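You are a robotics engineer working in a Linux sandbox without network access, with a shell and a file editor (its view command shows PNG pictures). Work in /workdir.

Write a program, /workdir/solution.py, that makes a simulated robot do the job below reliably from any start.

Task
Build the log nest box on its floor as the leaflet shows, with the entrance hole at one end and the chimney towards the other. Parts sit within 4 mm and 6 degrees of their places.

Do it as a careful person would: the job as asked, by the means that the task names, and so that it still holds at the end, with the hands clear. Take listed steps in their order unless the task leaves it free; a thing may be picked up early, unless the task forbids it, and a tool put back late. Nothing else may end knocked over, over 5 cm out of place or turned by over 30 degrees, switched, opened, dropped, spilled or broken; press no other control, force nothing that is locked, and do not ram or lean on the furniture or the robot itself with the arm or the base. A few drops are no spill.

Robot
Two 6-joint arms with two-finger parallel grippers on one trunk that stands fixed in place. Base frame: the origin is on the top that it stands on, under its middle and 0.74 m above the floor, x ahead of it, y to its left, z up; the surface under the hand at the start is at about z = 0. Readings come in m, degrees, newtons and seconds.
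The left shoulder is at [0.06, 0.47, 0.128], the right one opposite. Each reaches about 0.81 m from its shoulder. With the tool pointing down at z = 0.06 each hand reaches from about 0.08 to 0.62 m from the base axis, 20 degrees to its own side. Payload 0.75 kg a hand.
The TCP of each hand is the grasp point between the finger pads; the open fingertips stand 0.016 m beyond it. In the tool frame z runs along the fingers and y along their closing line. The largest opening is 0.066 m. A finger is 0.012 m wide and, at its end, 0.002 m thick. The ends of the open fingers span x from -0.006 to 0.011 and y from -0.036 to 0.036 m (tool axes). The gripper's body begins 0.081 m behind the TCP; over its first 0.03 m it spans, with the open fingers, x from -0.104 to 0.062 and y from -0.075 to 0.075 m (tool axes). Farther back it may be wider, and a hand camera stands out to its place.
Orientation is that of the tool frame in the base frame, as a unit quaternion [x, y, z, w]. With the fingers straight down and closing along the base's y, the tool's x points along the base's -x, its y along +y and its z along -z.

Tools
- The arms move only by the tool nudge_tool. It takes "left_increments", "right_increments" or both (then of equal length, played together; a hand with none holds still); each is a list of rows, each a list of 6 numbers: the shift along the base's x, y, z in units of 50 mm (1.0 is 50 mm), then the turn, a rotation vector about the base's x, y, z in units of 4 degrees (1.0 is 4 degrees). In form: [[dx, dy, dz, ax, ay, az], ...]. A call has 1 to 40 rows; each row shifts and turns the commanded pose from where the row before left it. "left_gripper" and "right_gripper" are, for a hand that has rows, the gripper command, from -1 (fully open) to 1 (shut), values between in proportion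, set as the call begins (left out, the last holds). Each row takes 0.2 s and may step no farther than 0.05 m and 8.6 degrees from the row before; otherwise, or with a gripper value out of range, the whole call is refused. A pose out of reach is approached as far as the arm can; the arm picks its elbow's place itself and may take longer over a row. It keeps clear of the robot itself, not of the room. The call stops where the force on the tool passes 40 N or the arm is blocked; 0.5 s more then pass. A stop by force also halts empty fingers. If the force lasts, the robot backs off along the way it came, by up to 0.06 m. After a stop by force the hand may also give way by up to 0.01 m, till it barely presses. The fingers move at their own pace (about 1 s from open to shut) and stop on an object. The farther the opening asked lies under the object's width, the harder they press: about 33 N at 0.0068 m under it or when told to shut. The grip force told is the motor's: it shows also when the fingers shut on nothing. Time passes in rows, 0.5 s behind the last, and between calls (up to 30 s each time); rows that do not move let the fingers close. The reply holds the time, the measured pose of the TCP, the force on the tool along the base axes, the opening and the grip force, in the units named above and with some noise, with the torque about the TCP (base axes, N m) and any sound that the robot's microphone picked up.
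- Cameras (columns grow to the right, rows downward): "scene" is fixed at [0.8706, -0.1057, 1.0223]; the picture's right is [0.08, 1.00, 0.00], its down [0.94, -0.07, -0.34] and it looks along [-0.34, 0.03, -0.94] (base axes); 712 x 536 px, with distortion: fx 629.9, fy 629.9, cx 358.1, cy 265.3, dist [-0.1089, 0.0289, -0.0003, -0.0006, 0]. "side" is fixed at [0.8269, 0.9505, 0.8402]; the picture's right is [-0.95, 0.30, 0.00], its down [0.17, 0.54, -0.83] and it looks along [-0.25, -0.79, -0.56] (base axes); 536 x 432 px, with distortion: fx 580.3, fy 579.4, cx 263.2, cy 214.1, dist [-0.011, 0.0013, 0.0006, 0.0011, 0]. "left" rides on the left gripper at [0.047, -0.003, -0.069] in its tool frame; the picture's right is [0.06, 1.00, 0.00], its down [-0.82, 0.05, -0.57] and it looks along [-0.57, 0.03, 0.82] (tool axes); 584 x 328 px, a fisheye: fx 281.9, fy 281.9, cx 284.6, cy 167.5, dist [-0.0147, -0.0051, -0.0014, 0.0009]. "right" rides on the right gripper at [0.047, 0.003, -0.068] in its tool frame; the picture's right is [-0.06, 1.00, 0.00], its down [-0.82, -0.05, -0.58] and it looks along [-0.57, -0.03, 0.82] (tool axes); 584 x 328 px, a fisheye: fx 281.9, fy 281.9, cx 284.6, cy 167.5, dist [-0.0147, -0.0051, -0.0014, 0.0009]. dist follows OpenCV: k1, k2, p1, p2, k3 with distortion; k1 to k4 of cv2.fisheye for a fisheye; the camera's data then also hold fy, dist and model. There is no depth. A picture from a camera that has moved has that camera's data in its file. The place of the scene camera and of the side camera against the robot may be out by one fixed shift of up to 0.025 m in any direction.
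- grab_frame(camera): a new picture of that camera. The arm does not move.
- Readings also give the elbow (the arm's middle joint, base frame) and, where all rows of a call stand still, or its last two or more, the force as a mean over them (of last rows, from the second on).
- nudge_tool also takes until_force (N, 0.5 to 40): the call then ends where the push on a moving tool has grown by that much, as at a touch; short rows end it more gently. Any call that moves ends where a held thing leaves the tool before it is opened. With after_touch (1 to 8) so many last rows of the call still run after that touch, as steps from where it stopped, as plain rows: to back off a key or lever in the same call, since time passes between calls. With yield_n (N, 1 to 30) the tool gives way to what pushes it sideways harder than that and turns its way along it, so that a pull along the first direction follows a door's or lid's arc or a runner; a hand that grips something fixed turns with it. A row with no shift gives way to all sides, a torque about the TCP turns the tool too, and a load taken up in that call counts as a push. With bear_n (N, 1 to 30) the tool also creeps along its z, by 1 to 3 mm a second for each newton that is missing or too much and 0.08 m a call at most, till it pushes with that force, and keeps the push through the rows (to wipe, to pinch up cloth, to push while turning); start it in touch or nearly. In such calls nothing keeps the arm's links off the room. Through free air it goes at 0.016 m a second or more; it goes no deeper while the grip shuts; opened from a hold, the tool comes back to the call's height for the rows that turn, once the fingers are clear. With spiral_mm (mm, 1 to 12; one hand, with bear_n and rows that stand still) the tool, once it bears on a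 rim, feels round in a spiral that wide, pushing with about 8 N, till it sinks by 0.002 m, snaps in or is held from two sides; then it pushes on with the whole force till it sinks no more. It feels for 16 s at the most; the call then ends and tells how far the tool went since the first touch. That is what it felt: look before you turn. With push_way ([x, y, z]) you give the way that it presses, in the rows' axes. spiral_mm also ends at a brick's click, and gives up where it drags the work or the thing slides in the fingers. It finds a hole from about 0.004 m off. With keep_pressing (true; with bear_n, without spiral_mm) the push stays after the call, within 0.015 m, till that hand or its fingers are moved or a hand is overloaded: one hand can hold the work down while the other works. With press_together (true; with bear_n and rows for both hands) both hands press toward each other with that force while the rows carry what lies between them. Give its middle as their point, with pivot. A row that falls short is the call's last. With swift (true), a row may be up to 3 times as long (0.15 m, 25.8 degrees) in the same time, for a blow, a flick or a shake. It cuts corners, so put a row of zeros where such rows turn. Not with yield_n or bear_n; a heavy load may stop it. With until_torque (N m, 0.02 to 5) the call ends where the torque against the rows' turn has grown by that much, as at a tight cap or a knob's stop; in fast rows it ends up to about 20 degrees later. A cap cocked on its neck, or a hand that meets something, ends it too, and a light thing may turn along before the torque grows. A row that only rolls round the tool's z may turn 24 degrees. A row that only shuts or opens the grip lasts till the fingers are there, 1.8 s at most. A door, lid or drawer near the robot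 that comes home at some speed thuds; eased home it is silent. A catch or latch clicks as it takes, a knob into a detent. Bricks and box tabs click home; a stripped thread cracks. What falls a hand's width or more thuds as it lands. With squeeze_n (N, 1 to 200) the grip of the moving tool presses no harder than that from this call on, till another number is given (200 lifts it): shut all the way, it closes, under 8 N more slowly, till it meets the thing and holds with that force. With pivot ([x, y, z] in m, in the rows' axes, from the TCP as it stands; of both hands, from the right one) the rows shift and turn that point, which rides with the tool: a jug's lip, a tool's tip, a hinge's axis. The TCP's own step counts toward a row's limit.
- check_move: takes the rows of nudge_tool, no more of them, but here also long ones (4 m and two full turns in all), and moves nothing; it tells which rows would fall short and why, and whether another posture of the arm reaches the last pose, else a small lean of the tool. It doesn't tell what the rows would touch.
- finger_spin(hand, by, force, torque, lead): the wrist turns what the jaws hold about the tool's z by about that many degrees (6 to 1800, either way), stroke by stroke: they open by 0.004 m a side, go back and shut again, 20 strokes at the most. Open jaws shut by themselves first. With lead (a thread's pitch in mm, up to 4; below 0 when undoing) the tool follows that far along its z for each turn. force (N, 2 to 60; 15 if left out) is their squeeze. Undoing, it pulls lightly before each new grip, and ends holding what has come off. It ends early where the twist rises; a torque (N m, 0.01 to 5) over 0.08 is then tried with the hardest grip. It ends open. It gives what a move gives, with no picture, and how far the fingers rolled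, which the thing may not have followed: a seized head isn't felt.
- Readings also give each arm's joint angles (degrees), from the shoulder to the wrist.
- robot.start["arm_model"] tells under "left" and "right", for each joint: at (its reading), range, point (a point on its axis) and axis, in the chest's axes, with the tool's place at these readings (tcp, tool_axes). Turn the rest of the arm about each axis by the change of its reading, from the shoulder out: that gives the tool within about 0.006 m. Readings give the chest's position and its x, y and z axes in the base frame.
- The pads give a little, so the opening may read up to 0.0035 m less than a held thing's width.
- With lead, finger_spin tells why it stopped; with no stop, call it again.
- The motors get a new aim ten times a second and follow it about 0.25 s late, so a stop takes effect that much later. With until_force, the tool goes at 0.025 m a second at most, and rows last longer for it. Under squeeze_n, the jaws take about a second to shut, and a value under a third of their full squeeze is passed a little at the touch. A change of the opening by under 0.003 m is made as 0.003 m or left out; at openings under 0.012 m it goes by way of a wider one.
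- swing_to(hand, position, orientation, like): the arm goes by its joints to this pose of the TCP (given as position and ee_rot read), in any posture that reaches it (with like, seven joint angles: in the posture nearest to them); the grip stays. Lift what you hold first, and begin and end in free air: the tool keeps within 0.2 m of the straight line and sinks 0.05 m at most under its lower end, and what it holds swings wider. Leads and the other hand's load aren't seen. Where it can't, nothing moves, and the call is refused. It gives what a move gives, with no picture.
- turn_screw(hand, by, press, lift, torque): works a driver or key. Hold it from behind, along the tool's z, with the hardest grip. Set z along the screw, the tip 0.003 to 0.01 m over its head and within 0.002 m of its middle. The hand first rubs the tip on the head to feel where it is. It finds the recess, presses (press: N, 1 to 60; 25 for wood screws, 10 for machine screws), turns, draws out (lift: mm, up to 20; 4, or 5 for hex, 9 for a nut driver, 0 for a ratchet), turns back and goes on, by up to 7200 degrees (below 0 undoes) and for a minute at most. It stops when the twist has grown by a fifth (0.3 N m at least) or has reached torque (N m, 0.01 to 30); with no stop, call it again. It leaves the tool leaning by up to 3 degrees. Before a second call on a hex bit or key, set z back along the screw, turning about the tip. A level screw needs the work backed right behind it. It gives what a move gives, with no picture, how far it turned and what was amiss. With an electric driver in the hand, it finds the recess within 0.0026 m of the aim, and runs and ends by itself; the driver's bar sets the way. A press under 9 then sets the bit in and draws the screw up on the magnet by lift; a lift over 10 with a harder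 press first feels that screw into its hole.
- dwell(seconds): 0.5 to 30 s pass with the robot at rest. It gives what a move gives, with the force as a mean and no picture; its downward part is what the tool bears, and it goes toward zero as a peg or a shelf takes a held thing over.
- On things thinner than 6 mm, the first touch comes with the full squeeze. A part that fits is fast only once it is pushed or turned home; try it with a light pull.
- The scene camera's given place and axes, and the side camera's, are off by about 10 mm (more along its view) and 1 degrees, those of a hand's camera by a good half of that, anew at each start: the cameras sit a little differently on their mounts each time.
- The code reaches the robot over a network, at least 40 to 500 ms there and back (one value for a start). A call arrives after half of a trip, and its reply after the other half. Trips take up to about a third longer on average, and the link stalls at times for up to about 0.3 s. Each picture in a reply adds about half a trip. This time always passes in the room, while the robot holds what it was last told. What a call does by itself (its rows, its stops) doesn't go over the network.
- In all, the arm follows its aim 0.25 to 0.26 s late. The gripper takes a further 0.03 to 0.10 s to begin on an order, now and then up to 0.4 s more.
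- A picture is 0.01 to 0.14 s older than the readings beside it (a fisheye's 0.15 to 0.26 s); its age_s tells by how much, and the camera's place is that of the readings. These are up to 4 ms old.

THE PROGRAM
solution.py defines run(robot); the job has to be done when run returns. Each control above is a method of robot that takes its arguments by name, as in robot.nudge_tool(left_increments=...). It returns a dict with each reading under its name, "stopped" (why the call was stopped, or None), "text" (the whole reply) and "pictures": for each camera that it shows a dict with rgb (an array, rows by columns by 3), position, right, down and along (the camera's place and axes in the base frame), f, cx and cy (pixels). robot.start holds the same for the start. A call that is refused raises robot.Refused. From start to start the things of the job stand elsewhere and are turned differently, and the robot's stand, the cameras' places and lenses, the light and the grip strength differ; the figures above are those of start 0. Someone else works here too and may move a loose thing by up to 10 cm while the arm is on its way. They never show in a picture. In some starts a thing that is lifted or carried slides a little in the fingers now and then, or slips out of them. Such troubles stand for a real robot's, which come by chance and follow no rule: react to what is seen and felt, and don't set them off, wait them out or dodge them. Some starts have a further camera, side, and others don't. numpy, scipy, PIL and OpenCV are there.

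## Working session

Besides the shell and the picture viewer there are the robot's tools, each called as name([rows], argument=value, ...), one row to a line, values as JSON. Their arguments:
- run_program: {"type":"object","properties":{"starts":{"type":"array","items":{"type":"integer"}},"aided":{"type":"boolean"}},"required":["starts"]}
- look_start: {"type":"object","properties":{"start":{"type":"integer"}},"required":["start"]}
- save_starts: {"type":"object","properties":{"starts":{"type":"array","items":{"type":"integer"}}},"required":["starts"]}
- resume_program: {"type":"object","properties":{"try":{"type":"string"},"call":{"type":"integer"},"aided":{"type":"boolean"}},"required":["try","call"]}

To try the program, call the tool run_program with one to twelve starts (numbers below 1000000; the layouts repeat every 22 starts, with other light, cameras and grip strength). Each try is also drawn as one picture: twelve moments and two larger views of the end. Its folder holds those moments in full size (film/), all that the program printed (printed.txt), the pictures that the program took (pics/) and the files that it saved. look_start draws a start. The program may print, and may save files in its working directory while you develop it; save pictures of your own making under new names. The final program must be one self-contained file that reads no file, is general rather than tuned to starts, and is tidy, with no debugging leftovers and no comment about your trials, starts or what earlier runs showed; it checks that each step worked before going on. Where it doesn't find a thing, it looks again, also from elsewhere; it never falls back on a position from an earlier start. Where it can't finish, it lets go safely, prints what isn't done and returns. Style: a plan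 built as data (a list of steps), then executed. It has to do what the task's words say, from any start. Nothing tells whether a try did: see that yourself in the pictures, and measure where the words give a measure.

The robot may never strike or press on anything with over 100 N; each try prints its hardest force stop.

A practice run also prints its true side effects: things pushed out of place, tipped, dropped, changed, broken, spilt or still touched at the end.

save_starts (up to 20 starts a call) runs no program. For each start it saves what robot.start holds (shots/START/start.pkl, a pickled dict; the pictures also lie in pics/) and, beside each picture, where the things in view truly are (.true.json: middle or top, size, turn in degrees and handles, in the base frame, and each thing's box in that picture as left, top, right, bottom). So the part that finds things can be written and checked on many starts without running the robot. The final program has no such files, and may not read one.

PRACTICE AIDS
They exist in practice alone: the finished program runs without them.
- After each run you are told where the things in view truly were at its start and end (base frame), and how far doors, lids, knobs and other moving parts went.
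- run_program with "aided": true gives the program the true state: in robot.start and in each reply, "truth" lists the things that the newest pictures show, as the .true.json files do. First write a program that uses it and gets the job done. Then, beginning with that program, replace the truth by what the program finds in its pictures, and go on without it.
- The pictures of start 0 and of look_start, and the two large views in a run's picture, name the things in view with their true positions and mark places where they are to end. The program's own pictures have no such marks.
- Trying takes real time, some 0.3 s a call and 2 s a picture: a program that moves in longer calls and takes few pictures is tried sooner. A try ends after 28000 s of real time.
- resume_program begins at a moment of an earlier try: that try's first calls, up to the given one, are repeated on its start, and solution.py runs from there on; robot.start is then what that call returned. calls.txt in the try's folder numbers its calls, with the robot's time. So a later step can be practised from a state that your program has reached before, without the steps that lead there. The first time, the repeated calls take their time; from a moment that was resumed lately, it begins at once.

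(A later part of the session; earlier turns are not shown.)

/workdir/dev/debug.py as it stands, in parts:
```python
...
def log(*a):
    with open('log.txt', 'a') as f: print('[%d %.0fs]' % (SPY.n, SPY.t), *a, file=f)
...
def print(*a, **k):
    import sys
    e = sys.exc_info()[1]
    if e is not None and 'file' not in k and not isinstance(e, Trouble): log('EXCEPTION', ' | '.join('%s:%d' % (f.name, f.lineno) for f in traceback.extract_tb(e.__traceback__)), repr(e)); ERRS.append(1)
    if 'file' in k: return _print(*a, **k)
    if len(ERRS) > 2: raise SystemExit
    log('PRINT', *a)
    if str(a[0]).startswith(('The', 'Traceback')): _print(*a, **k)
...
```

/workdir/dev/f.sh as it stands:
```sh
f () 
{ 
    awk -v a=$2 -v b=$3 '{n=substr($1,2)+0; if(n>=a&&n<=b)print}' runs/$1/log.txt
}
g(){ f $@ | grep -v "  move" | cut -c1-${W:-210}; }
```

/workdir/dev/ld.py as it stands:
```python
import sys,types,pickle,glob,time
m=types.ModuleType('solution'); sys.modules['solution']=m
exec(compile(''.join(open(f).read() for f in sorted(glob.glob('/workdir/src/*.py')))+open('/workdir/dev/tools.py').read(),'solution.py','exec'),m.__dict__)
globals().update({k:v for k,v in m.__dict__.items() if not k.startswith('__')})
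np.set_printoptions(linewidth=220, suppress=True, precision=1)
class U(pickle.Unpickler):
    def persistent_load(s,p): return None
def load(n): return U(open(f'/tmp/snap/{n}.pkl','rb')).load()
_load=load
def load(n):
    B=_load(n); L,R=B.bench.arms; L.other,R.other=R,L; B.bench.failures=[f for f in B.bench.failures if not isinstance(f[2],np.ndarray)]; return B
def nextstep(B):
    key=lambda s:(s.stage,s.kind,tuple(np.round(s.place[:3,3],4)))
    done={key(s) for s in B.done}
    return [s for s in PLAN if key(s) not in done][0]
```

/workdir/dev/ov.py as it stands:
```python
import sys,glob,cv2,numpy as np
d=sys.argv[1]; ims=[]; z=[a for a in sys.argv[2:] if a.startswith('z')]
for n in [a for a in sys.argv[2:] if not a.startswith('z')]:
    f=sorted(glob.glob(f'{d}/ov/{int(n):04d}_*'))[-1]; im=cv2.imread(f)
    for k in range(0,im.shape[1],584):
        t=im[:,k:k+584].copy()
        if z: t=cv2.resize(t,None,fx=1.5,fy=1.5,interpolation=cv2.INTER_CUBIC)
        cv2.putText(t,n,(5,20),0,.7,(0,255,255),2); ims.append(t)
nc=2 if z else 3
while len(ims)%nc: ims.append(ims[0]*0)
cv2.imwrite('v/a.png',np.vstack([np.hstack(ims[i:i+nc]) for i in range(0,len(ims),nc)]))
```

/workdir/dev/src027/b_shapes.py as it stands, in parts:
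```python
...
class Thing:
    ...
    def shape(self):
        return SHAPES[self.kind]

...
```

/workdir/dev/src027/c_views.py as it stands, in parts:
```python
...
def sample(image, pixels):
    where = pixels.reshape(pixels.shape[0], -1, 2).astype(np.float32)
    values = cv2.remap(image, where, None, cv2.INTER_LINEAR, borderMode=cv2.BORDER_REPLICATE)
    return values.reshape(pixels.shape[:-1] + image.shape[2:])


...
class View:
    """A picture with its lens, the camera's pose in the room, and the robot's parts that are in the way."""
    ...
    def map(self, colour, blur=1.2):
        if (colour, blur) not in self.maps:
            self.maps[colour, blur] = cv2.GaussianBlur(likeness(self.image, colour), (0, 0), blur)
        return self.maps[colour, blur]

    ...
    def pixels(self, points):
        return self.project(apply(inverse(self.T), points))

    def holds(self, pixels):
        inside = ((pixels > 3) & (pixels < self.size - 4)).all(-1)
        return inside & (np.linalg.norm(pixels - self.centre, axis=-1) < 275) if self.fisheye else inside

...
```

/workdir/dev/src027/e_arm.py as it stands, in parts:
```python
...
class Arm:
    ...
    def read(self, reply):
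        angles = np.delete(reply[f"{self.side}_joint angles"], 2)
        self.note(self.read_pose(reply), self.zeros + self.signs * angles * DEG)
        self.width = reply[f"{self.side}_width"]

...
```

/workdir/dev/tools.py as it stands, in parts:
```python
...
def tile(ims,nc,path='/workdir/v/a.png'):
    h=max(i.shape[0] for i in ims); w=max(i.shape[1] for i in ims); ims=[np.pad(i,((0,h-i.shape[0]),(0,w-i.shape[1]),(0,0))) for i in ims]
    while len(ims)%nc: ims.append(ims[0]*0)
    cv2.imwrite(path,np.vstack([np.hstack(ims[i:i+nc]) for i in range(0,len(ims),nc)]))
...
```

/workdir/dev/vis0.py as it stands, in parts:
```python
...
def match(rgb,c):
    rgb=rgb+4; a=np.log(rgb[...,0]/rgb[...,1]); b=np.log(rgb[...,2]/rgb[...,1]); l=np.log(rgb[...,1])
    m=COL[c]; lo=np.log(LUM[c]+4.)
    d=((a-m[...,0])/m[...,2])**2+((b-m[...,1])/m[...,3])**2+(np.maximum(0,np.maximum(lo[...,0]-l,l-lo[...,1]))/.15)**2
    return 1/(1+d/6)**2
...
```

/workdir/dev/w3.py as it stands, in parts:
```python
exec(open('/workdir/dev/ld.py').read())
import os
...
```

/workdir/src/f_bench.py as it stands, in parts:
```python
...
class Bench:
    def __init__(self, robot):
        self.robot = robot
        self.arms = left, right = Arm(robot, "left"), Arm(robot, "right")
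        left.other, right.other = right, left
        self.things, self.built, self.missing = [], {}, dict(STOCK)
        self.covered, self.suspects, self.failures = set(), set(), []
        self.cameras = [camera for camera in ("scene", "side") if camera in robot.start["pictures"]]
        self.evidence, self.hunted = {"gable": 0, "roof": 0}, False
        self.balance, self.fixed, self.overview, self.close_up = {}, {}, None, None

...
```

```bash
cd /workdir && . dev/f.sh && W=200 g 029_start154 596 770 | grep -v "opening\|> park" | head -150
```

```text
[596 1030s] TROUBLE the fingers missed the ridge pole
[596 1030s] PRINT Stage 9: the fingers missed the ridge pole.
[596 1030s] > recover
[599 1037s] glance scene
[599 1037s] === STEP 9 ridge pole [  0.    0.  157.5]
[599 1037s] > take left ridge pole  
[601 1043s] look  l 33/86 d[ 4.   3.3 -0.1  0.2 -0.7 -1.9] floor 0/0 0.4s
[602 1043s] glance scene
[602 1043s] > lose ridge pole
[602 1043s] TROUBLE the ridge pole is not where it was
[602 1043s] PRINT Stage 9: the ridge pole is not where it was.
[602 1043s] > recover
[604 1049s] glance scene NEW ridge pole [424.2  -1.3  23.7]
[604 1049s] > peer 
[607 1057s] look  +S r 371/397 d[ 0.8  0.7  0.2  0.2  0.1 -0.1] floor 0/0 MOVED ridge pole [-4.7  1.7 -0.   0.   0.   0. ] 1.1s
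[607 1057s] ROLL flat 0.93 0.88 rival -0.26 
[607 1057s] examine ridge pole True [  2.5   1.1  -3.7 -90.    1.3  -0.1] at [422.    1.4  20. ] zz [ 0.  0. 10.]
[607 1057s] === STEP 9 ridge pole [  0.    0.  157.5]
[607 1057s] > clear_away ridge pole
[612 1080s] look  +S l 132/138 d[0.1 0.2 0.9 0.  0.  0. ] floor 0/0 1.1s
[618 1087s] look  +S l 191/210 d[ 0.2  0.4 -0.7  0.2  0.  -0. ] floor 0/0 1.2s
[627 1110s] === END False cpu 10
[628 1110s] glance scene RELOCATED ridge pole [421.    2.8  20. ]
[628 1110s] > peer 
[630 1118s] ROLL flat 0.95 0.83 rival -0.23 
[630 1118s] look  l 340/353 d[ 0.7  0.1  0.   0.  -0.2 -0. ] floor 25/27 0.4s
[630 1118s] ROLL flat 0.95 0.84 rival -0.23 
[630 1118s] examine ridge pole True [ 0. -0.  0.  0. -0. -0.] at [421.9   1.9  20. ] zz [-0. -0. 10.]
[630 1118s] === STEP 9 ridge pole [  0.    0.  157.5]
[630 1118s] > clear_away ridge pole
[634 1135s] look  +S l 295/315 d[-0.5  0.   0.8  0.3 -0.2 -0.3] floor 16/23 1.2s
[640 1142s] ROLL flat 0.90 0.88 rival -0.08 
[640 1142s] look  +S l 265/290 d[ 0.5  0.2 -0.3  0.1  0.2 -0. ] floor 20/26 1.4s
[647 1162s] === END False cpu 11
[648 1162s] glance scene RELOCATED ridge pole [423.7  58.3  20. ]
[648 1162s] > peer 
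[650 1170s] ROLL flat 0.93 0.60 rival -0.20 
[650 1170s] look  l 259/286 d[ 0.3 -0.3  1.   0.1  0.   0. ] floor 13/14 0.3s
[650 1170s] ROLL flat 0.93 0.60 rival -0.19 
[650 1170s] examine ridge pole True [ 0. -0.  0.  0.  0. -0.] at [423.   57.7  20. ] zz [-0.  0. 10.]
[650 1170s] === STEP 9 ridge pole [  0.    0.  157.5]
[650 1170s] > take left ridge pole  
[653 1184s] ROLL flat 0.92 0.91 rival -0.12 
[653 1184s] look  l 232/247 d[-0.1  1.4 -0.9  0.3  0.1  0.1] floor 23/31 0.4s
[658 1190s] ROLL flat 0.82 0.80 rival -0.48 
[658 1190s] look  l 196/212 d[-0.1  0.6 -0.5  0.   0.   0. ] floor 18/20 0.4s
[666 1202s] look  l 213/234 d[ 0.2  0.1 -0.3  0.2 -0.  -0. ] load 67/73 g[ 3.3 -0.5 -2.8  0.   1.5 -0.3] floor 20/26 0.2s
[670 1215s] look  +S l 265/276 d[ 0.3 -0.6 -0.5 -0.3 -0.   0. ] load 49/55 g[-1.6  0.3  1.8  0.3 -2.2  0.4] floor 1/1 1.0s
[670 1215s] > take right ridge pole  
[674 1224s] look  +S r 336/392 d[ 0.2 -0.2 -0.3  0.1  0.   0.1] l 257/270 d[ 0.3 -0.1 -0.2  0.   0.1  0. ] load 155/166 g[-0.4 -0.1  0.2  1.2  1.   0.9] floor 35/45 1.7s
[679 1230s] look  +S r 338/376 d[ 0.5 -0.7 -0.7  0.2  0.1 -0.1] l 279/295 d[-0.1  0.4  0.2 -0.   0.   0. ] load 175/191 g[ 0.7 -0.1 -0.6 -0.4 -1.4 -0.3] floor 23/28 1.9s
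[688 1250s] look  +S r 284/294 d[ 0.2  0.3 -0.3  0.2  0.1 -0. ] load 117/118 g[ 1.4  0.1 -1.   0.5 -1.   0.2] floor 14/14 1.2s
[688 1250s] > set_in right ridge pole 
[688 1250s] > watch right  
[694 1270s] look  +S r 320/330 d[ 0.   0.1 -0.4  0.1 -0.1 -0.1] load 113/137 g[ 1.1 -0.   0.6  0.2  1.8 -0. ] l 331/392 d[-0.4 -0.6  0.3  0.2  0.  -0.2] floor 18/22 2.0s
[698 1274s] look  +S r 249/280 d[-0.4  0.2 -0.2 -0.  -0.1 -0. ] load 145/173 g[-2.3 -0.1  1.7  0.3 -2.   0. ] l 338/372 d[-0.1 -0.1  0.3  0.1  0.   0.1] floor 18/22 2.1s
[700 1281s] LOWER ridge pole [-0.4 -0.2 13.6 -0.4  1.7 11. ] -> [-0.5 -1.  -0.3 -0.5 -0.5 -1.1]
[703 1281s] look  +S r 246/267 d[ 0.1 -0.1  0.  -0.  -0.1 -0. ] load 132/165 g[ 0.5  0.  -1.4  0.2 -5.1 -0.1] l 289/347 d[-0.2  0.1 -0.1  0.  -0.  -0. ] floor 20/22 2.0s
[703 1281s] misfit ridge pole [0.1 0.3 0.1] dz -9.2
[703 1281s] misfit ridge pole [0.1 0.3 0.1] dz -9.2
[704 1286s] RUB ridge pole 1 None sank 0.5
[704 1286s] misfit ridge pole [-0.2 -0.1  8.6] dz -9.1
[704 1286s] misfit ridge pole [-0.2 -0.1  8.6] dz -9.1
[708 1288s] look  +S r 287/299 d[-0.2  0.2 -0.6 -0.  -0.  -0. ] load 143/164 g[-0.3  0.   0.7 -0.3  2.  -0.1] l 350/398 d[ 0.  -0.1  0.1  0.1  0.   0. ] floor 18/22 2.0s
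[712 1293s] look  +S r 288/305 d[-0.1  0.1  0.   0.  -0.1 -0.1] load 172/181 g[-0.2 -0.1  0.1  0.5 -0.5  0.2] l 330/364 d[-0.1  0.   0.   0.1 -0.  -0. ] floor 19/22 2.1s
[713 1298s] LOWER ridge pole [ 0.3 -0.3  9.5  0.2  2.   8. ] -> [-0.7 -0.4  4.3 -0.7  0.4  2.8]
[716 1298s] look  +S r 266/284 d[-0.1  0.1 -0.1 -0.   0.  -0. ] load 148/165 g[-0.  -0.  -0.9  0.5  2.3  0.3] l 317/359 d[-0.1 -0.  -0.2  0.  -0.   0. ] floor 17/22 1.8s
[716 1298s] misfit ridge pole [0.2 0.6 3.7] dz 5.9
[716 1298s] misfit ridge pole [0.2 0.6 3.7] dz 5.9
[720 1307s] RUB ridge pole 4 True sank 2.8
[723 1307s] look  +S r 247/281 d[ 0.1  0.3  0.1 -0.   0.  -0. ] load 136/160 g[ 0.1  0.  -0.2 -0.2  2.7 -0.1] l 299/348 d[-0.2 -0.2 -0.1  0.  -0.   0. ] floor 18/22 1.9s
[723 1307s] misfit ridge pole [-0.5  0.4  0.4] dz 11.1
[723 1307s] misfit ridge pole [-0.5  0.4  9.4] dz 11.1
[723 1307s] misfit ridge pole [-0.5  0.4  9.4] dz 11.1
[727 1312s] look  +S r 275/294 d[-0.1 -0.  -0.5  0.  -0.  -0. ] load 127/148 g[ 0.2 -0.1  1.3 -0.2  1.3 -0.2] l 331/373 d[ 0.1  0.1  0.1  0.  -0.  -0. ] floor 18/22 1.6s
[731 1317s] look  +S r 229/263 d[-0.4  0.2 -0.1  0.  -0.1 -0.1] load 145/168 g[-0.3 -0.1  0.   0.1  0.  -0. ] l 337/370 d[ 0. -0.  0.  0.  0.  0.] floor 18/21 1.8s
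[732 1322s] LOWER ridge pole [ 0.5  1.9 12.2  0.5  3.4  9. ] -> [-1.3 -0.1  4.8 -1.3 -0.   2.1]
[735 1322s] look  +S r 239/263 d[ 0.   0.1 -0.1 -0.  -0.2 -0. ] load 162/173 g[ 0.4  0.1 -0.6 -0.1 -5.4  0.1] l 319/353 d[-0.1  0.   0.1  0.   0.   0. ] floor 17/21 1.7s
[735 1322s] misfit ridge pole [-1.   0.8  3.4] dz -7.7
[735 1322s] misfit ridge pole [-1.   0.8  3.4] dz -7.7
[736 1326s] RUB ridge pole 1 None sank 2.4
[736 1326s] misfit ridge pole [-0.9  0.  10. ] dz -8.1
[736 1326s] misfit ridge pole [-0.9  0.  10. ] dz -8.1
[740 1328s] look  +S r 288/300 d[ 0.  -0.  -0.5 -0.   0.  -0. ] load 146/160 g[ 0.1  0.1 -0.1 -0.6 -2.  -0. ] l 339/387 d[-0.1  0.1  0.1  0.  -0.  -0. ] floor 19/21 1.7s
[744 1333s] look  +S r 295/310 d[-0.2  0.2 -0.5  0.  -0.1 -0. ] load 169/184 g[ 0.2 -0.1  0.   0.2 -0.4 -0.1] l 329/373 d[ 0. -0.  0.  0. -0. -0.] floor 19/21 1.8s
[745 1339s] LOWER ridge pole [-0.3  1.3 13.3 -0.3  3.1 10.9] -> [-0.8 -0.9  4.2 -0.8  0.   2.6]
[748 1339s] look  +S r 291/315 d[-0.   0.2  0.  -0.1  0.  -0. ] load 163/177 g[-0.1 -0.  -1.2  0.5  2.7  0.1] l 304/343 d[-0.1 -0.2 -0.2  0.  -0.   0. ] floor 20/21 1.8s
[748 1339s] misfit ridge pole [0.1 0.2 3.9] dz 6.6
[748 1339s] misfit ridge pole [0.1 0.2 3.9] dz 6.6
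[750 1345s] RUB ridge pole 2 True sank 2.7
[753 1345s] look  +S r 264/290 d[ 0.2  0.1 -0.1 -0.   0.  -0. ] load 143/159 g[ 0.  -0.   0.   0.4  2.3 -0. ] l 300/341 d[-0.1 -0.  -0.   0.  -0.   0. ] floor 18/21 1.9s
[753 1345s] misfit ridge pole [-1.   0.6  0.9] dz 11.4
[753 1345s] misfit ridge pole [-0.9  0.6  9.9] dz 11.4
[753 1345s] misfit ridge pole [-0.9  0.6  9.9] dz 11.4
[754 1350s] TROUBLE the ridge pole does not go down into its place
[754 1350s] PRINT Stage 9: the ridge pole does not go down into its place.
[754 1350s] > put_down right
[757 1360s] look  r 186/200 d[-0.7  0.3  0.9  0.1  0.1  0. ] load 110/122 g[ 1.1  0.1 -0.3 -0.8  1.7 -0.2] floor 22/23 0.1s
[759 1366s] LOWER ridge pole [-0.5  0.9 12.4 -0.5  0.8 12.9] -> [-0.3 -0.4  2.4 -0.3 -0.5  2.3]
[759 1366s] > let_go right
[762 1369s] ROLL flat 0.93 0.92 rival 0.02 
[762 1369s] look  r 211/215 d[ 0.4  0.  -0.2  0.  -0.   0. ] floor 22/24 0.3s
[764 1378s] PRINT Not done: the ridge pole of stage 9.
[764 1378s] PRINT Not done: the roof of stage 10.
[764 1378s] PRINT Not done: the chimney of stage 11.
[765 1378s]    truth floor [0. 0. 0.] 0 est err [0. 0. 0. 0. 0. 0.]
[765 1378s]    truth log [ 0. 56. 42.] 0 est err [-0.5  0.3 -0.5 -0.2 -0.2 -0.3]
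[765 1378s]    truth log [-1. 56. 66.] 0 est err [ 0.7  0.9 -1.  -0.2 -0.3  0.2]
[765 1378s]    truth log [ -1. -56.  66.] 0 est err [ 0.9  0.2 -0.3 -0.3 -0.2  0.4]
[765 1378s]    truth log [-56.   0.  78.] 0 est err [ 0.1  1.2 -1.3 -0.2 -0.2  0.1]
[765 1378s]    truth log [55.  0. 78.] 0 est err [ 0.2  1.1 -0.6 -0.2 -0.3  0.5]
[765 1378s]    truth log [ 0. 56. 89.] 0 est err [-0.6  0.3 -0.4 -0.3 -0.2  0.2]
[765 1378s]    truth log [-57.   0.  54.] 0 est err [ 0.7  0.5 -0.7 -0.3 -0.2  0. ]
[765 1378s]    truth log [55.  0. 54.] 0 est err [ 0.3 -0.  -0.1 -0.2 -0.2  0.4]
[765 1378s]    truth log [ -1. -56.  42.] 0 est err [ 0.5 -0.2  0.3 -0.3 -0.1  0.1]
[765 1378s]    truth log [55. -1. 30.] 0 est err [ 1.   0.3  0.5 -0.2 -0.2 -0.1]
[765 1378s]    truth log [  0. -56.  89.] 0 est err [-0.4  1.1 -0.  -0.3 -0.3  0.1]
[765 1378s]    truth log [-56.   0.  30.] 0 est err [-0.4 -0.1 -0.1 -0.3 -0.1 -0. ]
[765 1378s]    truth entrance gable [-56.   0.  90.] 0 est err [ 0.5  0.6 -1.6 -0.3 -0.4  0.4]
[765 1378s]    truth plain gable [56.  1. 90.] 0 est err [ 0.4  0.9 -0.8 -0.4  0.1  0.4]
```

```bash
cd /workdir && for s in 163 157 158 160 165; do echo == $s; awk '/STEP 9/{p=1} /STEP 10/{p=0} p' runs/029_start$s/log.txt | grep "ROLL\|STEP\|TROUBLE\|examine\|truth\|> take\|put_down\|lose\|RUB\|NEW\|RELOC" | cut -c1-150 | head -70; done; grep -h ROLL runs/029_*/log.txt | awk '{print $4, $8}' | sort | awk '{a[$1]=a[$1]" "$2} END{for(k in a) print k, a[k]}'
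```

```text
== 163
[526 870s] === STEP 9 ridge pole [  0.    0.  157.5]
[528 879s] ROLL flat 0.94 0.73 rival -0.24 
[530 881s] ROLL flat 0.82 0.52 rival -0.31 
[535 897s] glance scene RELOCATED ridge pole [450.5  39.8  20. ]
[537 905s] ROLL flat 0.85 0.64 rival -0.10 
[537 905s] examine ridge pole True [-0. -0.  0. -0. -0.  0.] at [451.1  40.2  20. ] zz [ 0. -0. 10.]
[537 905s] === STEP 9 ridge pole [  0.    0.  157.5]
[541 920s] ROLL flat 0.95 0.95 rival -0.03 
[550 940s] glance scene RELOCATED ridge pole [450.5  41.7  20. ]
[552 949s] ROLL flat 0.92 0.62 rival -0.14 
[552 949s] examine ridge pole True [ 0. -0.  0. -0.  0. -0.] at [451.   41.2  20. ] zz [ 0.  0. 10.]
[552 949s] === STEP 9 ridge pole [  0.    0.  157.5]
[556 965s] ROLL flat 0.88 0.87 rival -0.15 
[559 968s] ROLL flat 0.87 0.84 rival -0.09 
[567 991s] ROLL flat 0.92 0.71 rival -0.20 
[567 991s] ROLL flat 0.92 0.70 rival -0.20 
[567 991s] examine ridge pole True [ 0.3  0.3  0.   0.   0.  -0.2] at [449.5  91.4  20. ] zz [ 0. -0. 10.]
[567 991s] === STEP 9 ridge pole [  0.    0.  157.5]
[567 991s] > take left ridge pole  
[569 997s] ROLL flat 0.92 0.88 rival -0.08 
[571 1000s] ROLL flat 0.92 0.50 rival -0.25 
[579 1018s] > take right ridge pole  
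[617 1083s]    truth ridge pole [ -1.   0. 157.] 0 est err [ 0.5  0.4 -0.3  1.3  0.  -0.2]
== 157
[456 691s] === STEP 9 ridge pole [  0.    0.  157.5]
[456 691s] > take left ridge pole  
[471 725s] > take right ridge pole  
[487 750s] > put_down right
[495 769s] > lose ridge pole
[496 769s] glance scene NEW ridge pole [ 476.2 -339.4   23.7]
[498 776s] ROLL tipped 0.89 0.69 rival -0.13 
[498 776s] ROLL tipped 0.89 0.69 rival -0.13 
[498 776s] examine ridge pole True [-0.  -0.1  0.   0.  -0.  -0. ] at [ 479.3 -336.1   23.7] zz [ 0. 10.  0.]
[498 776s] === STEP 9 ridge pole [  0.    0.  157.5]
[498 776s] > take right ridge pole  
[500 784s] ROLL tipped 0.87 0.45 rival -0.34 
[502 786s] ROLL tipped 0.94 0.60 rival -0.50 
[509 800s] > take left ridge pole  
[530 845s] > take right ridge pole  
[561 907s] RUB ridge pole 2 True sank 4.2
[586 931s]    truth ridge pole [  0.   2. 157.] 0 est err [-0.1 -0.6  1.4 -2.4 -0.5 -0.1]
== 158
[576 888s] === STEP 9 ridge pole [  0.    0.  157.5]
[576 888s] > take left ridge pole  
[587 905s] > put_down left
[595 920s] === STEP 9 ridge pole [  0.    0.  157.5]
[595 920s] > take left ridge pole  
[597 924s] ROLL tipped 0.94 0.95 rival -0.06 
[599 925s] ROLL tipped 0.95 0.92 rival -0.06 
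[603 931s] > put_down left
[610 942s] ROLL tipped 0.95 0.90 rival -0.05 
[611 942s] === STEP 9 ridge pole [  0.    0.  157.5]
[611 942s] > take left ridge pole  
[613 946s] ROLL tipped 0.95 0.94 rival -0.03 
[615 948s] ROLL tipped 0.94 0.92 rival -0.05 
[621 956s] > put_down left
[628 966s] ROLL tipped 0.96 0.95 rival -0.07 
[629 966s] glance scene RELOCATED ridge pole [507.8 481.7   8. ]
[631 974s] ROLL flat 0.90 0.37 rival -0.10 
[631 974s] ROLL flat 0.90 0.35 rival -0.10 
[631 974s] examine ridge pole True [ 0. -0. -0. -0.  0. -0.] at [508.6 480.1   8. ] zz [ 0.  0. 10.]
[631 974s] === STEP 9 ridge pole [  0.    0.  157.5]
[631 974s] > take left ridge pole  
[633 980s] ROLL flat 0.97 0.96 rival -0.20 
[635 982s] ROLL flat 0.98 0.91 rival -0.16 
[642 999s] > take right ridge pole  
[675 1062s] RUB ridge pole 1 None sank 1.9
[698 1089s] RUB ridge pole 11 True sank 2.7
[715 1108s] RUB ridge pole 1 True sank 6.8
[731 1125s] RUB ridge pole 1 True sank 7.1
[735 1130s] TROUBLE the ridge pole does not go down into its place
[740 1136s] === STEP 9 ridge pole [  0.    0.  157.5]
[758 1160s] RUB ridge pole 1 True sank 6.6
[778 1180s] RUB ridge pole 1 True sank 7.5
[811 1212s]    truth ridge pole [ -2.   0. 157.] 0 est err [ 1.1  0.  -0.1 -0.9 -0.6  0.3]
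== 160
[484 697s] === STEP 9 ridge pole [  0.    0.  157.5]
[484 697s] > take left ridge pole  
[501 729s] > take right ridge pole  
[516 752s] > put_down right
[524 764s] === STEP 9 ridge pole [  0.    0.  157.5]
[524 764s] > take right ridge pole  
[526 767s] ROLL flat 0.43 0.70 rival 0.24 FLIP
[526 767s] TROUBLE the ridge pole is not where it was
[528 772s] === STEP 9 ridge pole [  0.    0.  157.5]
[528 772s] > take right ridge pole  
[530 778s] ROLL tipped 0.89 0.48 rival -0.37 
[532 780s] ROLL tipped 0.85 0.47 rival -0.23 
[541 800s] > take left ridge pole  
[555 832s] > put_down left
[562 846s] ROLL flat 0.95 0.94 rival 0.14 FLIP
[563 846s] === STEP 9 ridge pole [  0.    0.  157.5]
[563 846s] > take left ridge pole  
[565 854s] ROLL tipped 0.95 0.92 rival 0.00 
[567 856s] ROLL tipped 0.98 0.96 rival -0.11 
[577 877s] > take right ridge pole  
[637 961s]    truth ridge pole [-31.   -0.5 159. ] 90 est err [ 25.2   0.9   0.3   3.8   1.3 -89.1]
[639 961s] === STEP 9 ridge pole [  0.    0.  157.5]
[639 961s] > take right ridge pole  
[666 1003s] TROUBLE the ridge pole is no longer held as it was
[671 1012s] === STEP 9 ridge pole [  0.    0.  157.5]
[680 1025s] TROUBLE the ridge pole is no longer held as it was
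[684 1034s] > put_down right
[691 1049s] ROLL flat 0.42 0.61 rival -0.16 
[693 1049s] === STEP 9 ridge pole [  0.    0.  157.5]
[693 1049s] > take right ridge pole  
[695 1052s] ROLL flat 0.45 0.73 rival 0.26 
[698 1056s] ROLL flat 0.47 0.53 rival 0.21 
[698 1056s] TROUBLE the ridge pole is not where it was
[701 1062s] === STEP 9 ridge pole [  0.    0.  157.5]
[701 1062s] > take right ridge pole  
[703 1066s] ROLL flat 0.44 0.66 rival 0.12 
[705 1068s] ROLL flat 0.41 0.75 rival 0.16 FLIP
[705 1068s] TROUBLE the ridge pole is not where it was
[708 1075s] === STEP 9 ridge pole [  0.    0.  157.5]
[708 1075s] > take right ridge pole  
[710 1082s] ROLL tipped 0.90 0.52 rival -0.19 
[712 1084s] ROLL tipped 0.95 0.50 rival -0.25 
[719 1100s] > take left ridge pole  
[736 1132s] > take right ridge pole  
[771 1197s] RUB ridge pole 1 True sank 3.6
[792 1214s]    truth ridge pole [ -1.   0. 157.] 180 est err [ 1.6  0.3 -0.3  3.2  0.5  0.1]
== 165
[534 749s] === STEP 9 ridge pole [  0.    0.  157.5]
[534 749s] > take left ridge pole  
[549 782s] > take right ridge pole  
[566 813s] > put_down right
[575 830s] > lose ridge pole
[576 830s] glance scene NEW ridge pole [ 499.2 -435.6   23.7]
[578 837s] ROLL tipped 0.92 0.74 rival -0.20 
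[578 837s] ROLL tipped 0.92 0.74 rival -0.20 
[578 837s] examine ridge pole True [ 0.  0.  0.  0. -0.  0.] at [ 500.5 -433.6   23.7] zz [  0. -10.  -0.]
[578 837s] === STEP 9 ridge pole [  0.    0.  157.5]
[578 837s] > take right ridge pole  
[580 845s] ROLL tipped 0.96 0.85 rival -0.39 
[582 847s] ROLL tipped 0.95 0.85 rival -0.43 
[588 862s] > take left ridge pole  
[628 917s]    truth ridge pole [  1.  -0. 157.] 180 est err [-0.7 -0.4  1.1 -1.5 -0.   0.2]
flat  -0.01 -0.02 -0.03 -0.04 -0.04 -0.05 -0.05 -0.05 -0.05 -0.05 -0.05 -0.05 -0.06 -0.07 -0.08 -0.08 -0.09 -0.09 -0.10 -0.10 -0.10 -0.10 -0.12 -0.12 -0.12 -0.13 -0.13 -0.13 -0.14 -0.14 -0.14 -0.15 -0.15 -0.15 -0.16 -0.16 -0.16 -0.16 -0.17 -0.17 -0.17 -0.17 -0.18 -0.18 -0.19 -0.19 -0.20 -0.20 -0.20 -0.20 -0.20 -0.21 -0.21 -0.21 -0.21 -0.21 -0.21 -0.21 -0.22 -0.23 -0.23 -0.23 -0.23 -0.23 -0.24 -0.24 -0.24 -0.24 -0.25 -0.25 -0.25 -0.26 -0.26 -0.26 -0.27 -0.27 -0.27 -0.27 -0.28 -0.28 -0.28 -0.30 -0.30 -0.31 -0.31 -0.31 -0.31 -0.31 -0.32 -0.33 -0.34 -0.34 -0.34 -0.37 -0.38 -0.42 -0.47 -0.48 0.01 0.02 0.03 0.05 0.12 0.14 0.16 0.19 0.21 0.24 0.25 0.26
tipped  -0.03 -0.03 -0.05 -0.05 -0.05 -0.05 -0.06 -0.06 -0.06 -0.06 -0.07 -0.07 -0.11 -0.11 -0.12 -0.13 -0.13 -0.13 -0.14 -0.14 -0.19 -0.20 -0.20 -0.20 -0.23 -0.25 -0.34 -0.37 -0.39 -0.43 -0.50 0.00 0.01 0.03 0.05
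```

```bash
cd /workdir && . dev/f.sh && awk '/STEP 9/{p=1} p' runs/029_start154/log.txt | grep -v "  move\|> park" | awk '{n=substr($1,2)+0; if(n<=596)print}' | cut -c1-170; grep -H ROLL runs/029_*/log.txt | awk '$8>0.04' | cut -c1-120; python3 dev/ov.py runs/029_start160 562 565 567 526 695 698
```

```text
[483 794s] === STEP 9 ridge pole [  0.    0.  157.5]
[485 802s] ROLL flat 0.93 0.79 rival -0.24 
[485 802s] look  l 238/257 d[-0.3 -0.   0.7  0.   0.   0.1] floor 0/0 0.6s
[487 805s] ROLL flat 0.83 0.46 rival -0.33 
[487 805s] look  l 243/266 d[ 0.2  0.2 -0.1  0.1  0.1 -0. ] floor 0/0 0.6s
[492 822s] === END False cpu 4
[493 822s] glance scene RELOCATED ridge pole [776.6 373.3   8. ]
[493 822s] > peer 
[495 832s] look  l 93/111 d[-0.1 -0.4 -0.2 -0.1  0.1 -0.1] floor 0/0 MOVED ridge pole [-7.1  1.6 -0.  -0.  -0.  -2.7] 0.1s
[495 832s] ROLL tipped 0.48 0.46 rival 0.01 
[495 832s] examine ridge pole True [-1.2 85.2  3.7 90.1  4.7 10.8] at [768.3 460.1  11.7] zz [ -0. -10.   0.]
[495 832s] === STEP 9 ridge pole [  0.    0.  157.5]
[495 832s] > take left ridge pole  
[497 841s] ROLL tipped 0.40 0.33 rival -0.05 
[497 841s] look  l 49/119 d[ -6.5   8.  -23.    0.1   2.2   2.2] floor 0/0 0.5s
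[499 843s] ROLL tipped 0.43 0.40 rival -0.14 
[499 843s] look  l 63/153 d[ -7.5  12.4 -15.9   0.4  -2.2   1.8] floor 0/0 0.6s
[502 846s] ROLL tipped 0.35 0.41 rival -0.14 
[502 846s] look  l 63/146 d[-13.6   6.8  -0.8   0.3   0.    1.8] floor 0/0 0.6s
[505 850s] ROLL tipped 0.44 0.46 rival 0.05 
[505 850s] look  l 58/139 d[-14.4  11.8  -6.3   0.7   2.1   1.5] floor 0/0 MOVED ridge pole [ 2.3 -2.   0.   0.  -0.  -0.5] 0.6s
[510 857s] ROLL tipped 0.44 0.40 rival -0.05 
[510 857s] look  l 77/157 d[-12.2  11.5 -14.1  -0.1   2.    0.3] floor 0/0 0.6s
[518 871s]   opening l 0.0 -> 0.0
[519 872s]   opening l 40.0 -> 39.9
[519 872s] TROUBLE the fingers missed the ridge pole
[519 872s] PRINT Stage 9: the fingers missed the ridge pole.
[519 872s] > recover
[523 885s] glance scene
[523 885s] === STEP 9 ridge pole [  0.    0.  157.5]
[523 885s] > take left ridge pole  
[525 893s] ROLL tipped 0.42 0.40 rival 0.03 
[525 893s] look  l 43/105 d[-0.6 23.7  1.3  1.9 -0.2  1.7] floor 0/0 MOVED ridge pole [ 0.  -4.7  0.   0.  -0.  -0.6] 0.5s
[530 900s] look  l 35/101 d[ -7.4 -14.2  -2.    0.3  -0.2   1.4] floor 0/0 0.4s
[531 900s] glance scene
[531 900s] TROUBLE the ridge pole is not where it was
[531 900s] PRINT Stage 9: the ridge pole is not where it was.
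[531 900s] > recover
[534 910s] glance scene
[534 910s] === STEP 9 ridge pole [  0.    0.  157.5]
[534 910s] > take left ridge pole  
[536 916s] ROLL tipped 0.44 0.48 rival -0.07 
[536 916s] look  l 51/114 d[ -6.9   8.5 -22.4   0.3   2.7   1.4] floor 0/0 0.5s
[538 918s] look  l 37/128 d[-9.9  5.   2.   0.3 -1.  -0.4] floor 0/0 POOR ridge pole 37/128 w0.28 0.5s
[539 918s] glance scene
[539 918s] TROUBLE the ridge pole is not where it was
[539 918s] PRINT Stage 9: the ridge pole is not where it was.
[539 918s] > recover
[542 926s] glance scene
[542 926s] === STEP 9 ridge pole [  0.    0.  157.5]
[542 926s] > take left ridge pole  
[544 934s] ROLL tipped 0.49 0.47 rival -0.20 
[544 934s] look  l 40/83 d[ -0.5 -23.4  -1.3  -1.5   0.    2.9] floor 0/0 MOVED ridge pole [ 0.2  4.7  0.  -0.   0.  -1.8] 0.5s
[549 941s] ROLL tipped 0.49 0.33 rival -0.03 
[549 941s] look  l 68/131 d[ 0.3 -0.3 -0.9 -0.   0.1  0.5] floor 0/0 0.3s
[557 955s]   opening l 0.0 -> 0.0
[558 956s]   opening l 40.0 -> 39.9
[558 956s] TROUBLE the fingers missed the ridge pole
[558 956s] PRINT Stage 9: the fingers missed the ridge pole.
[558 956s] > recover
[561 966s] glance scene
[561 966s] === STEP 9 ridge pole [  0.    0.  157.5]
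[561 966s] > take left ridge pole  
[563 972s] ROLL tipped 0.45 0.33 rival -0.13 
[563 972s] look  l 54/122 d[ -8.    8.9 -22.7   0.3   1.6  -0.5] floor 0/0 0.5s
[568 978s] ROLL tipped 0.33 0.46 rival -0.06 
[568 978s] look  l 71/154 d[ -7.5  13.4 -15.9   0.4   1.2   1.5] floor 0/0 0.6s
[573 984s] ROLL tipped 0.34 0.45 rival -0.12 
[573 984s] look  l 54/119 d[-0.6  0.5 -1.2  0.5  0.1  0.7] floor 0/0 0.3s
[577 991s]   opening l 0.0 -> 0.0
[578 993s]   opening l 40.0 -> 39.9
[578 993s] TROUBLE the fingers missed the ridge pole
[578 993s] PRINT Stage 9: the fingers missed the ridge pole.
[578 993s] > recover
[581 1000s] glance scene
[581 1000s] === STEP 9 ridge pole [  0.    0.  157.5]
[581 1000s] > take left ridge pole  
[583 1005s] ROLL tipped 0.44 0.38 rival -0.11 
[583 1005s] look  l 50/112 d[ -5.1   4.6 -21.1   0.2   2.3  -2.2] floor 0/0 0.5s
[585 1008s] ROLL tipped 0.37 0.40 rival -0.06 
[585 1008s] look  l 47/123 d[ 2.8  5.   2.3  0.1 -0.8  0.6] floor 0/0 0.6s
[586 1008s] glance scene
[586 1008s] TROUBLE the ridge pole is not where it was
[586 1008s] PRINT Stage 9: the ridge pole is not where it was.
[586 1008s] > recover
[589 1016s] glance scene
[589 1016s] === STEP 9 ridge pole [  0.    0.  157.5]
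[589 1016s] > take left ridge pole  
[591 1022s] look  l 23/51 d[ 0.5 -0.1  1.1  0.  -0.2  0. ] floor 0/0 0.1s
[593 1024s] look  l 36/80 d[ 0.1 -0.  -1.  -0.   0.1 -0. ] floor 0/0 0.1s
[595 1028s]   opening l 0.0 -> 0.0
[596 1030s]   opening l 40.0 -> 39.9
[596 1030s] TROUBLE the fingers missed the ridge pole
[596 1030s] PRINT Stage 9: the fingers missed the ridge pole.
[596 1030s] > recover
runs/029_start154/log.txt:[505 850s] ROLL tipped 0.44 0.46 rival 0.05 
runs/029_start158/log.txt:[472 735s] ROLL flat 0.95 0.77 rival 0.05 
runs/029_start160/log.txt:[157 287s] ROLL flat 0.95 0.59 rival 0.19 
runs/029_start160/log.txt:[526 767s] ROLL flat 0.43 0.70 rival 0.24 FLIP
runs/029_start160/log.txt:[562 846s] ROLL flat 0.95 0.94 rival 0.14 FLIP
runs/029_start160/log.txt:[695 1052s] ROLL flat 0.45 0.73 rival 0.26 
runs/029_start160/log.txt:[698 1056s] ROLL flat 0.47 0.53 rival 0.21 
runs/029_start160/log.txt:[703 1066s] ROLL flat 0.44 0.66 rival 0.12 
runs/029_start160/log.txt:[705 1068s] ROLL flat 0.41 0.75 rival 0.16 FLIP
runs/029_start163/log.txt:[178 312s] ROLL flat 0.96 0.59 rival 0.25 
```

```bash
cd /workdir && cp v/a.png v/b.png && python3 dev/ov.py runs/029_start154 495 497 499 591 && cp v/a.png v/c.png && python3 - <<'E'
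import cv2,numpy as np,glob
a=cv2.imread('v/c.png'); g=[cv2.imread(sorted(glob.glob(f'runs/029_start154/ov/{n:04d}_g.jpg'))[-1]) for n in (493,523)]
g=np.hstack(g); g=np.pad(g,((0,0),(0,max(0,a.shape[1]-g.shape[1])),(0,0)))[:, :a.shape[1]]
cv2.imwrite('v/c.png',np.vstack([a,g]))
E
```

```text
(no output)
```

View /workdir/v/b.png

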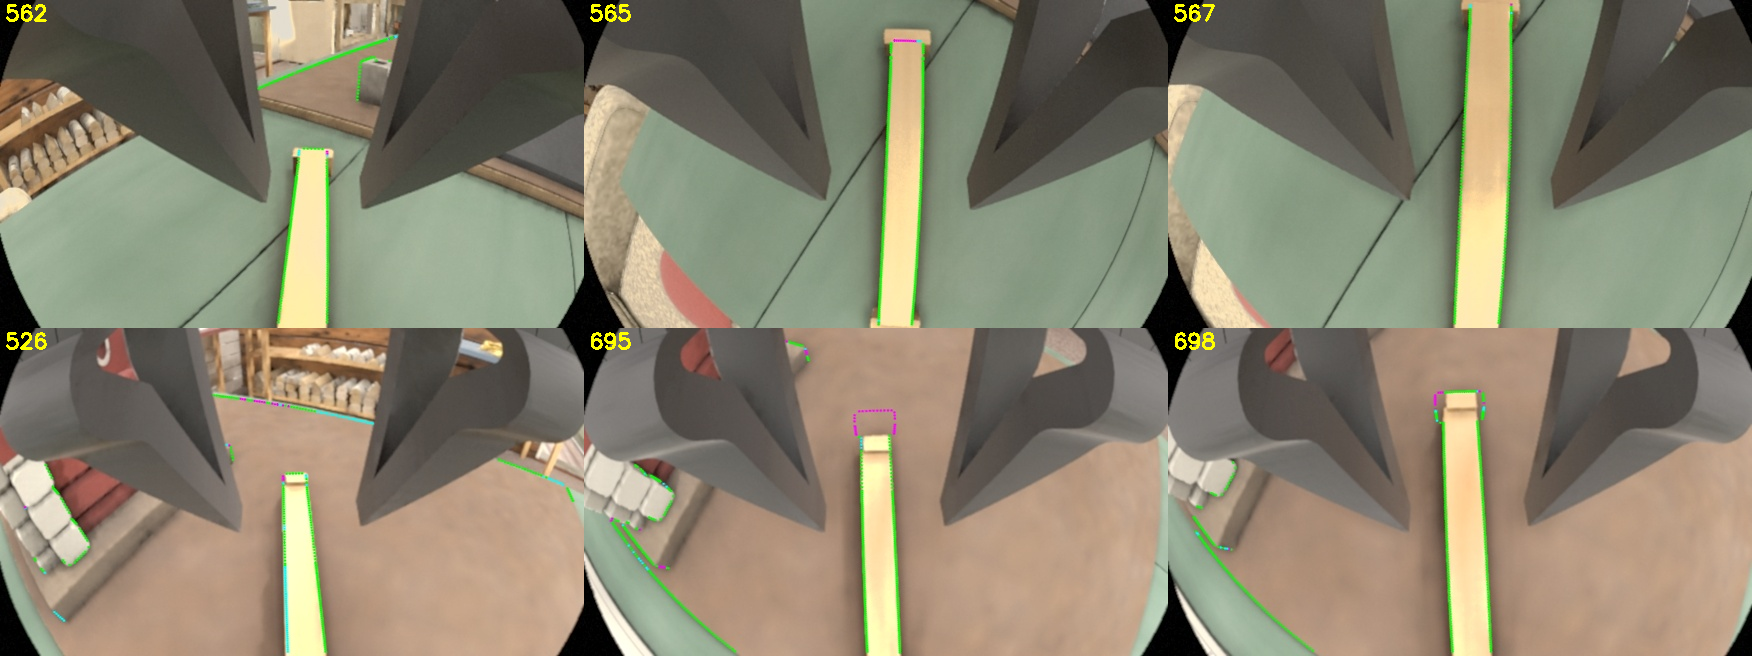

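View /workdir/v/c.png

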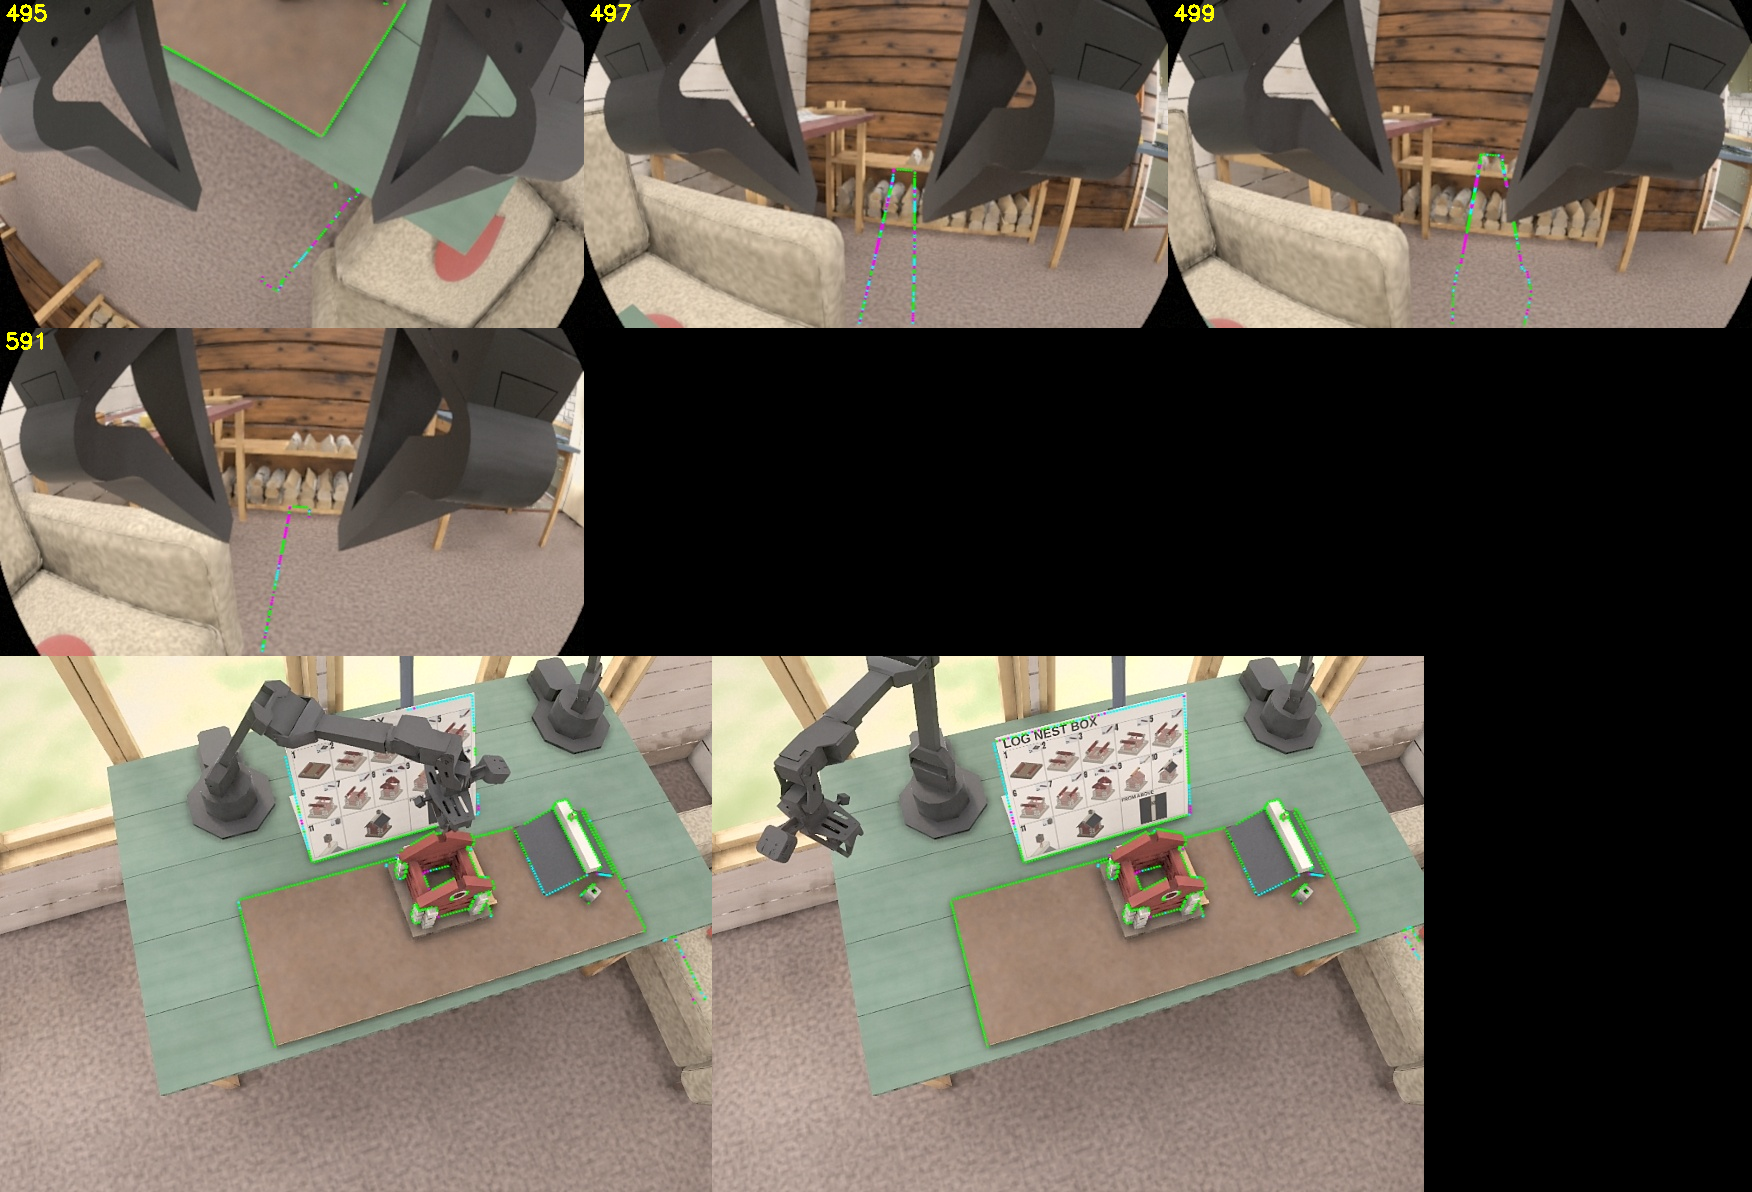

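```bash
cd /workdir && export OMP_NUM_THREADS=1 && python3 - <<'E'
import re,glob,collections
tip={157:[(487,9999)],160:[(516,555),(684,9999)],165:[(566,9999)]}
C=collections.Counter()
for s in (154,163,157,158,160,165):
    for l in open(f'runs/029_start{s}/log.txt'):
        m=re.match(r'\[(\d+) .*ROLL (\w+) (\S+) (\S+) rival (\S+)',l)
        if not m: continue
        n=int(m[1]); a,b,p=map(float,m.group(3,4,5))
        if s==154 and 493<n<600: continue
        f,t,pt=(a,b,p) if m[2]=='flat' else (b,a,-p)
        truth=any(x<n<y for x,y in tip.get(s,[])); says=t>f+.08 and pt>.1
        C[truth,says]+=1
        if truth!=says or (not truth and (t>f+.02)): print(s,n,'truth tipped' if truth else 'truth flat','model',m[2],f,t,pt)
print(C)
E
cat > dev/w4.py <<'E'
exec(open('/workdir/dev/ld.py').read())
import json
ims=[]
for s in range(0,22):
    st=pickle.load(open(f'/workdir/shots/{s}/start.pkl','rb')); v=View(st['pictures']['scene'])
    xs,ys=np.arange(-.2,1.0,.004),np.arange(-1.0,1.0,.004)
    G=np.stack(np.meshgrid(xs,ys,indexing='ij'),-1); px=v.pixels(np.dstack([G,np.zeros(G.shape[:2])]))
    im=sample(np.float32(st['pictures']['scene']['rgb']),px)*v.holds(px)[...,None]
    im=np.ascontiguousarray(np.uint8(im[...,::-1]))
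    for x in (.70,.75): cv2.line(im,(0,int((x+.2)/.004)),(499,int((x+.2)/.004)),(0,255,255),1)
    for y in (-.75,.65): cv2.line(im,(int((y+1)/.004),0),(int((y+1)/.004),299),(0,255,255),1)
    cv2.putText(im,str(s),(4,20),0,.7,(0,255,255),2); ims.append(cv2.resize(im,None,fx=.8,fy=.8,interpolation=cv2.INTER_AREA))
tile(ims[:20],4)
E
python3 dev/w4.py
```

```text
157 233 truth flat model flat 0.82 0.88 -0.38
158 599 truth flat model tipped 0.92 0.95 0.06
158 610 truth flat model tipped 0.9 0.95 0.05
160 565 truth flat model tipped 0.92 0.95 -0.0
160 691 truth tipped model flat 0.42 0.61 -0.16
160 698 truth tipped model flat 0.47 0.53 0.21
Counter({(False, False): 112, (True, True): 16, (True, False): 2})
```

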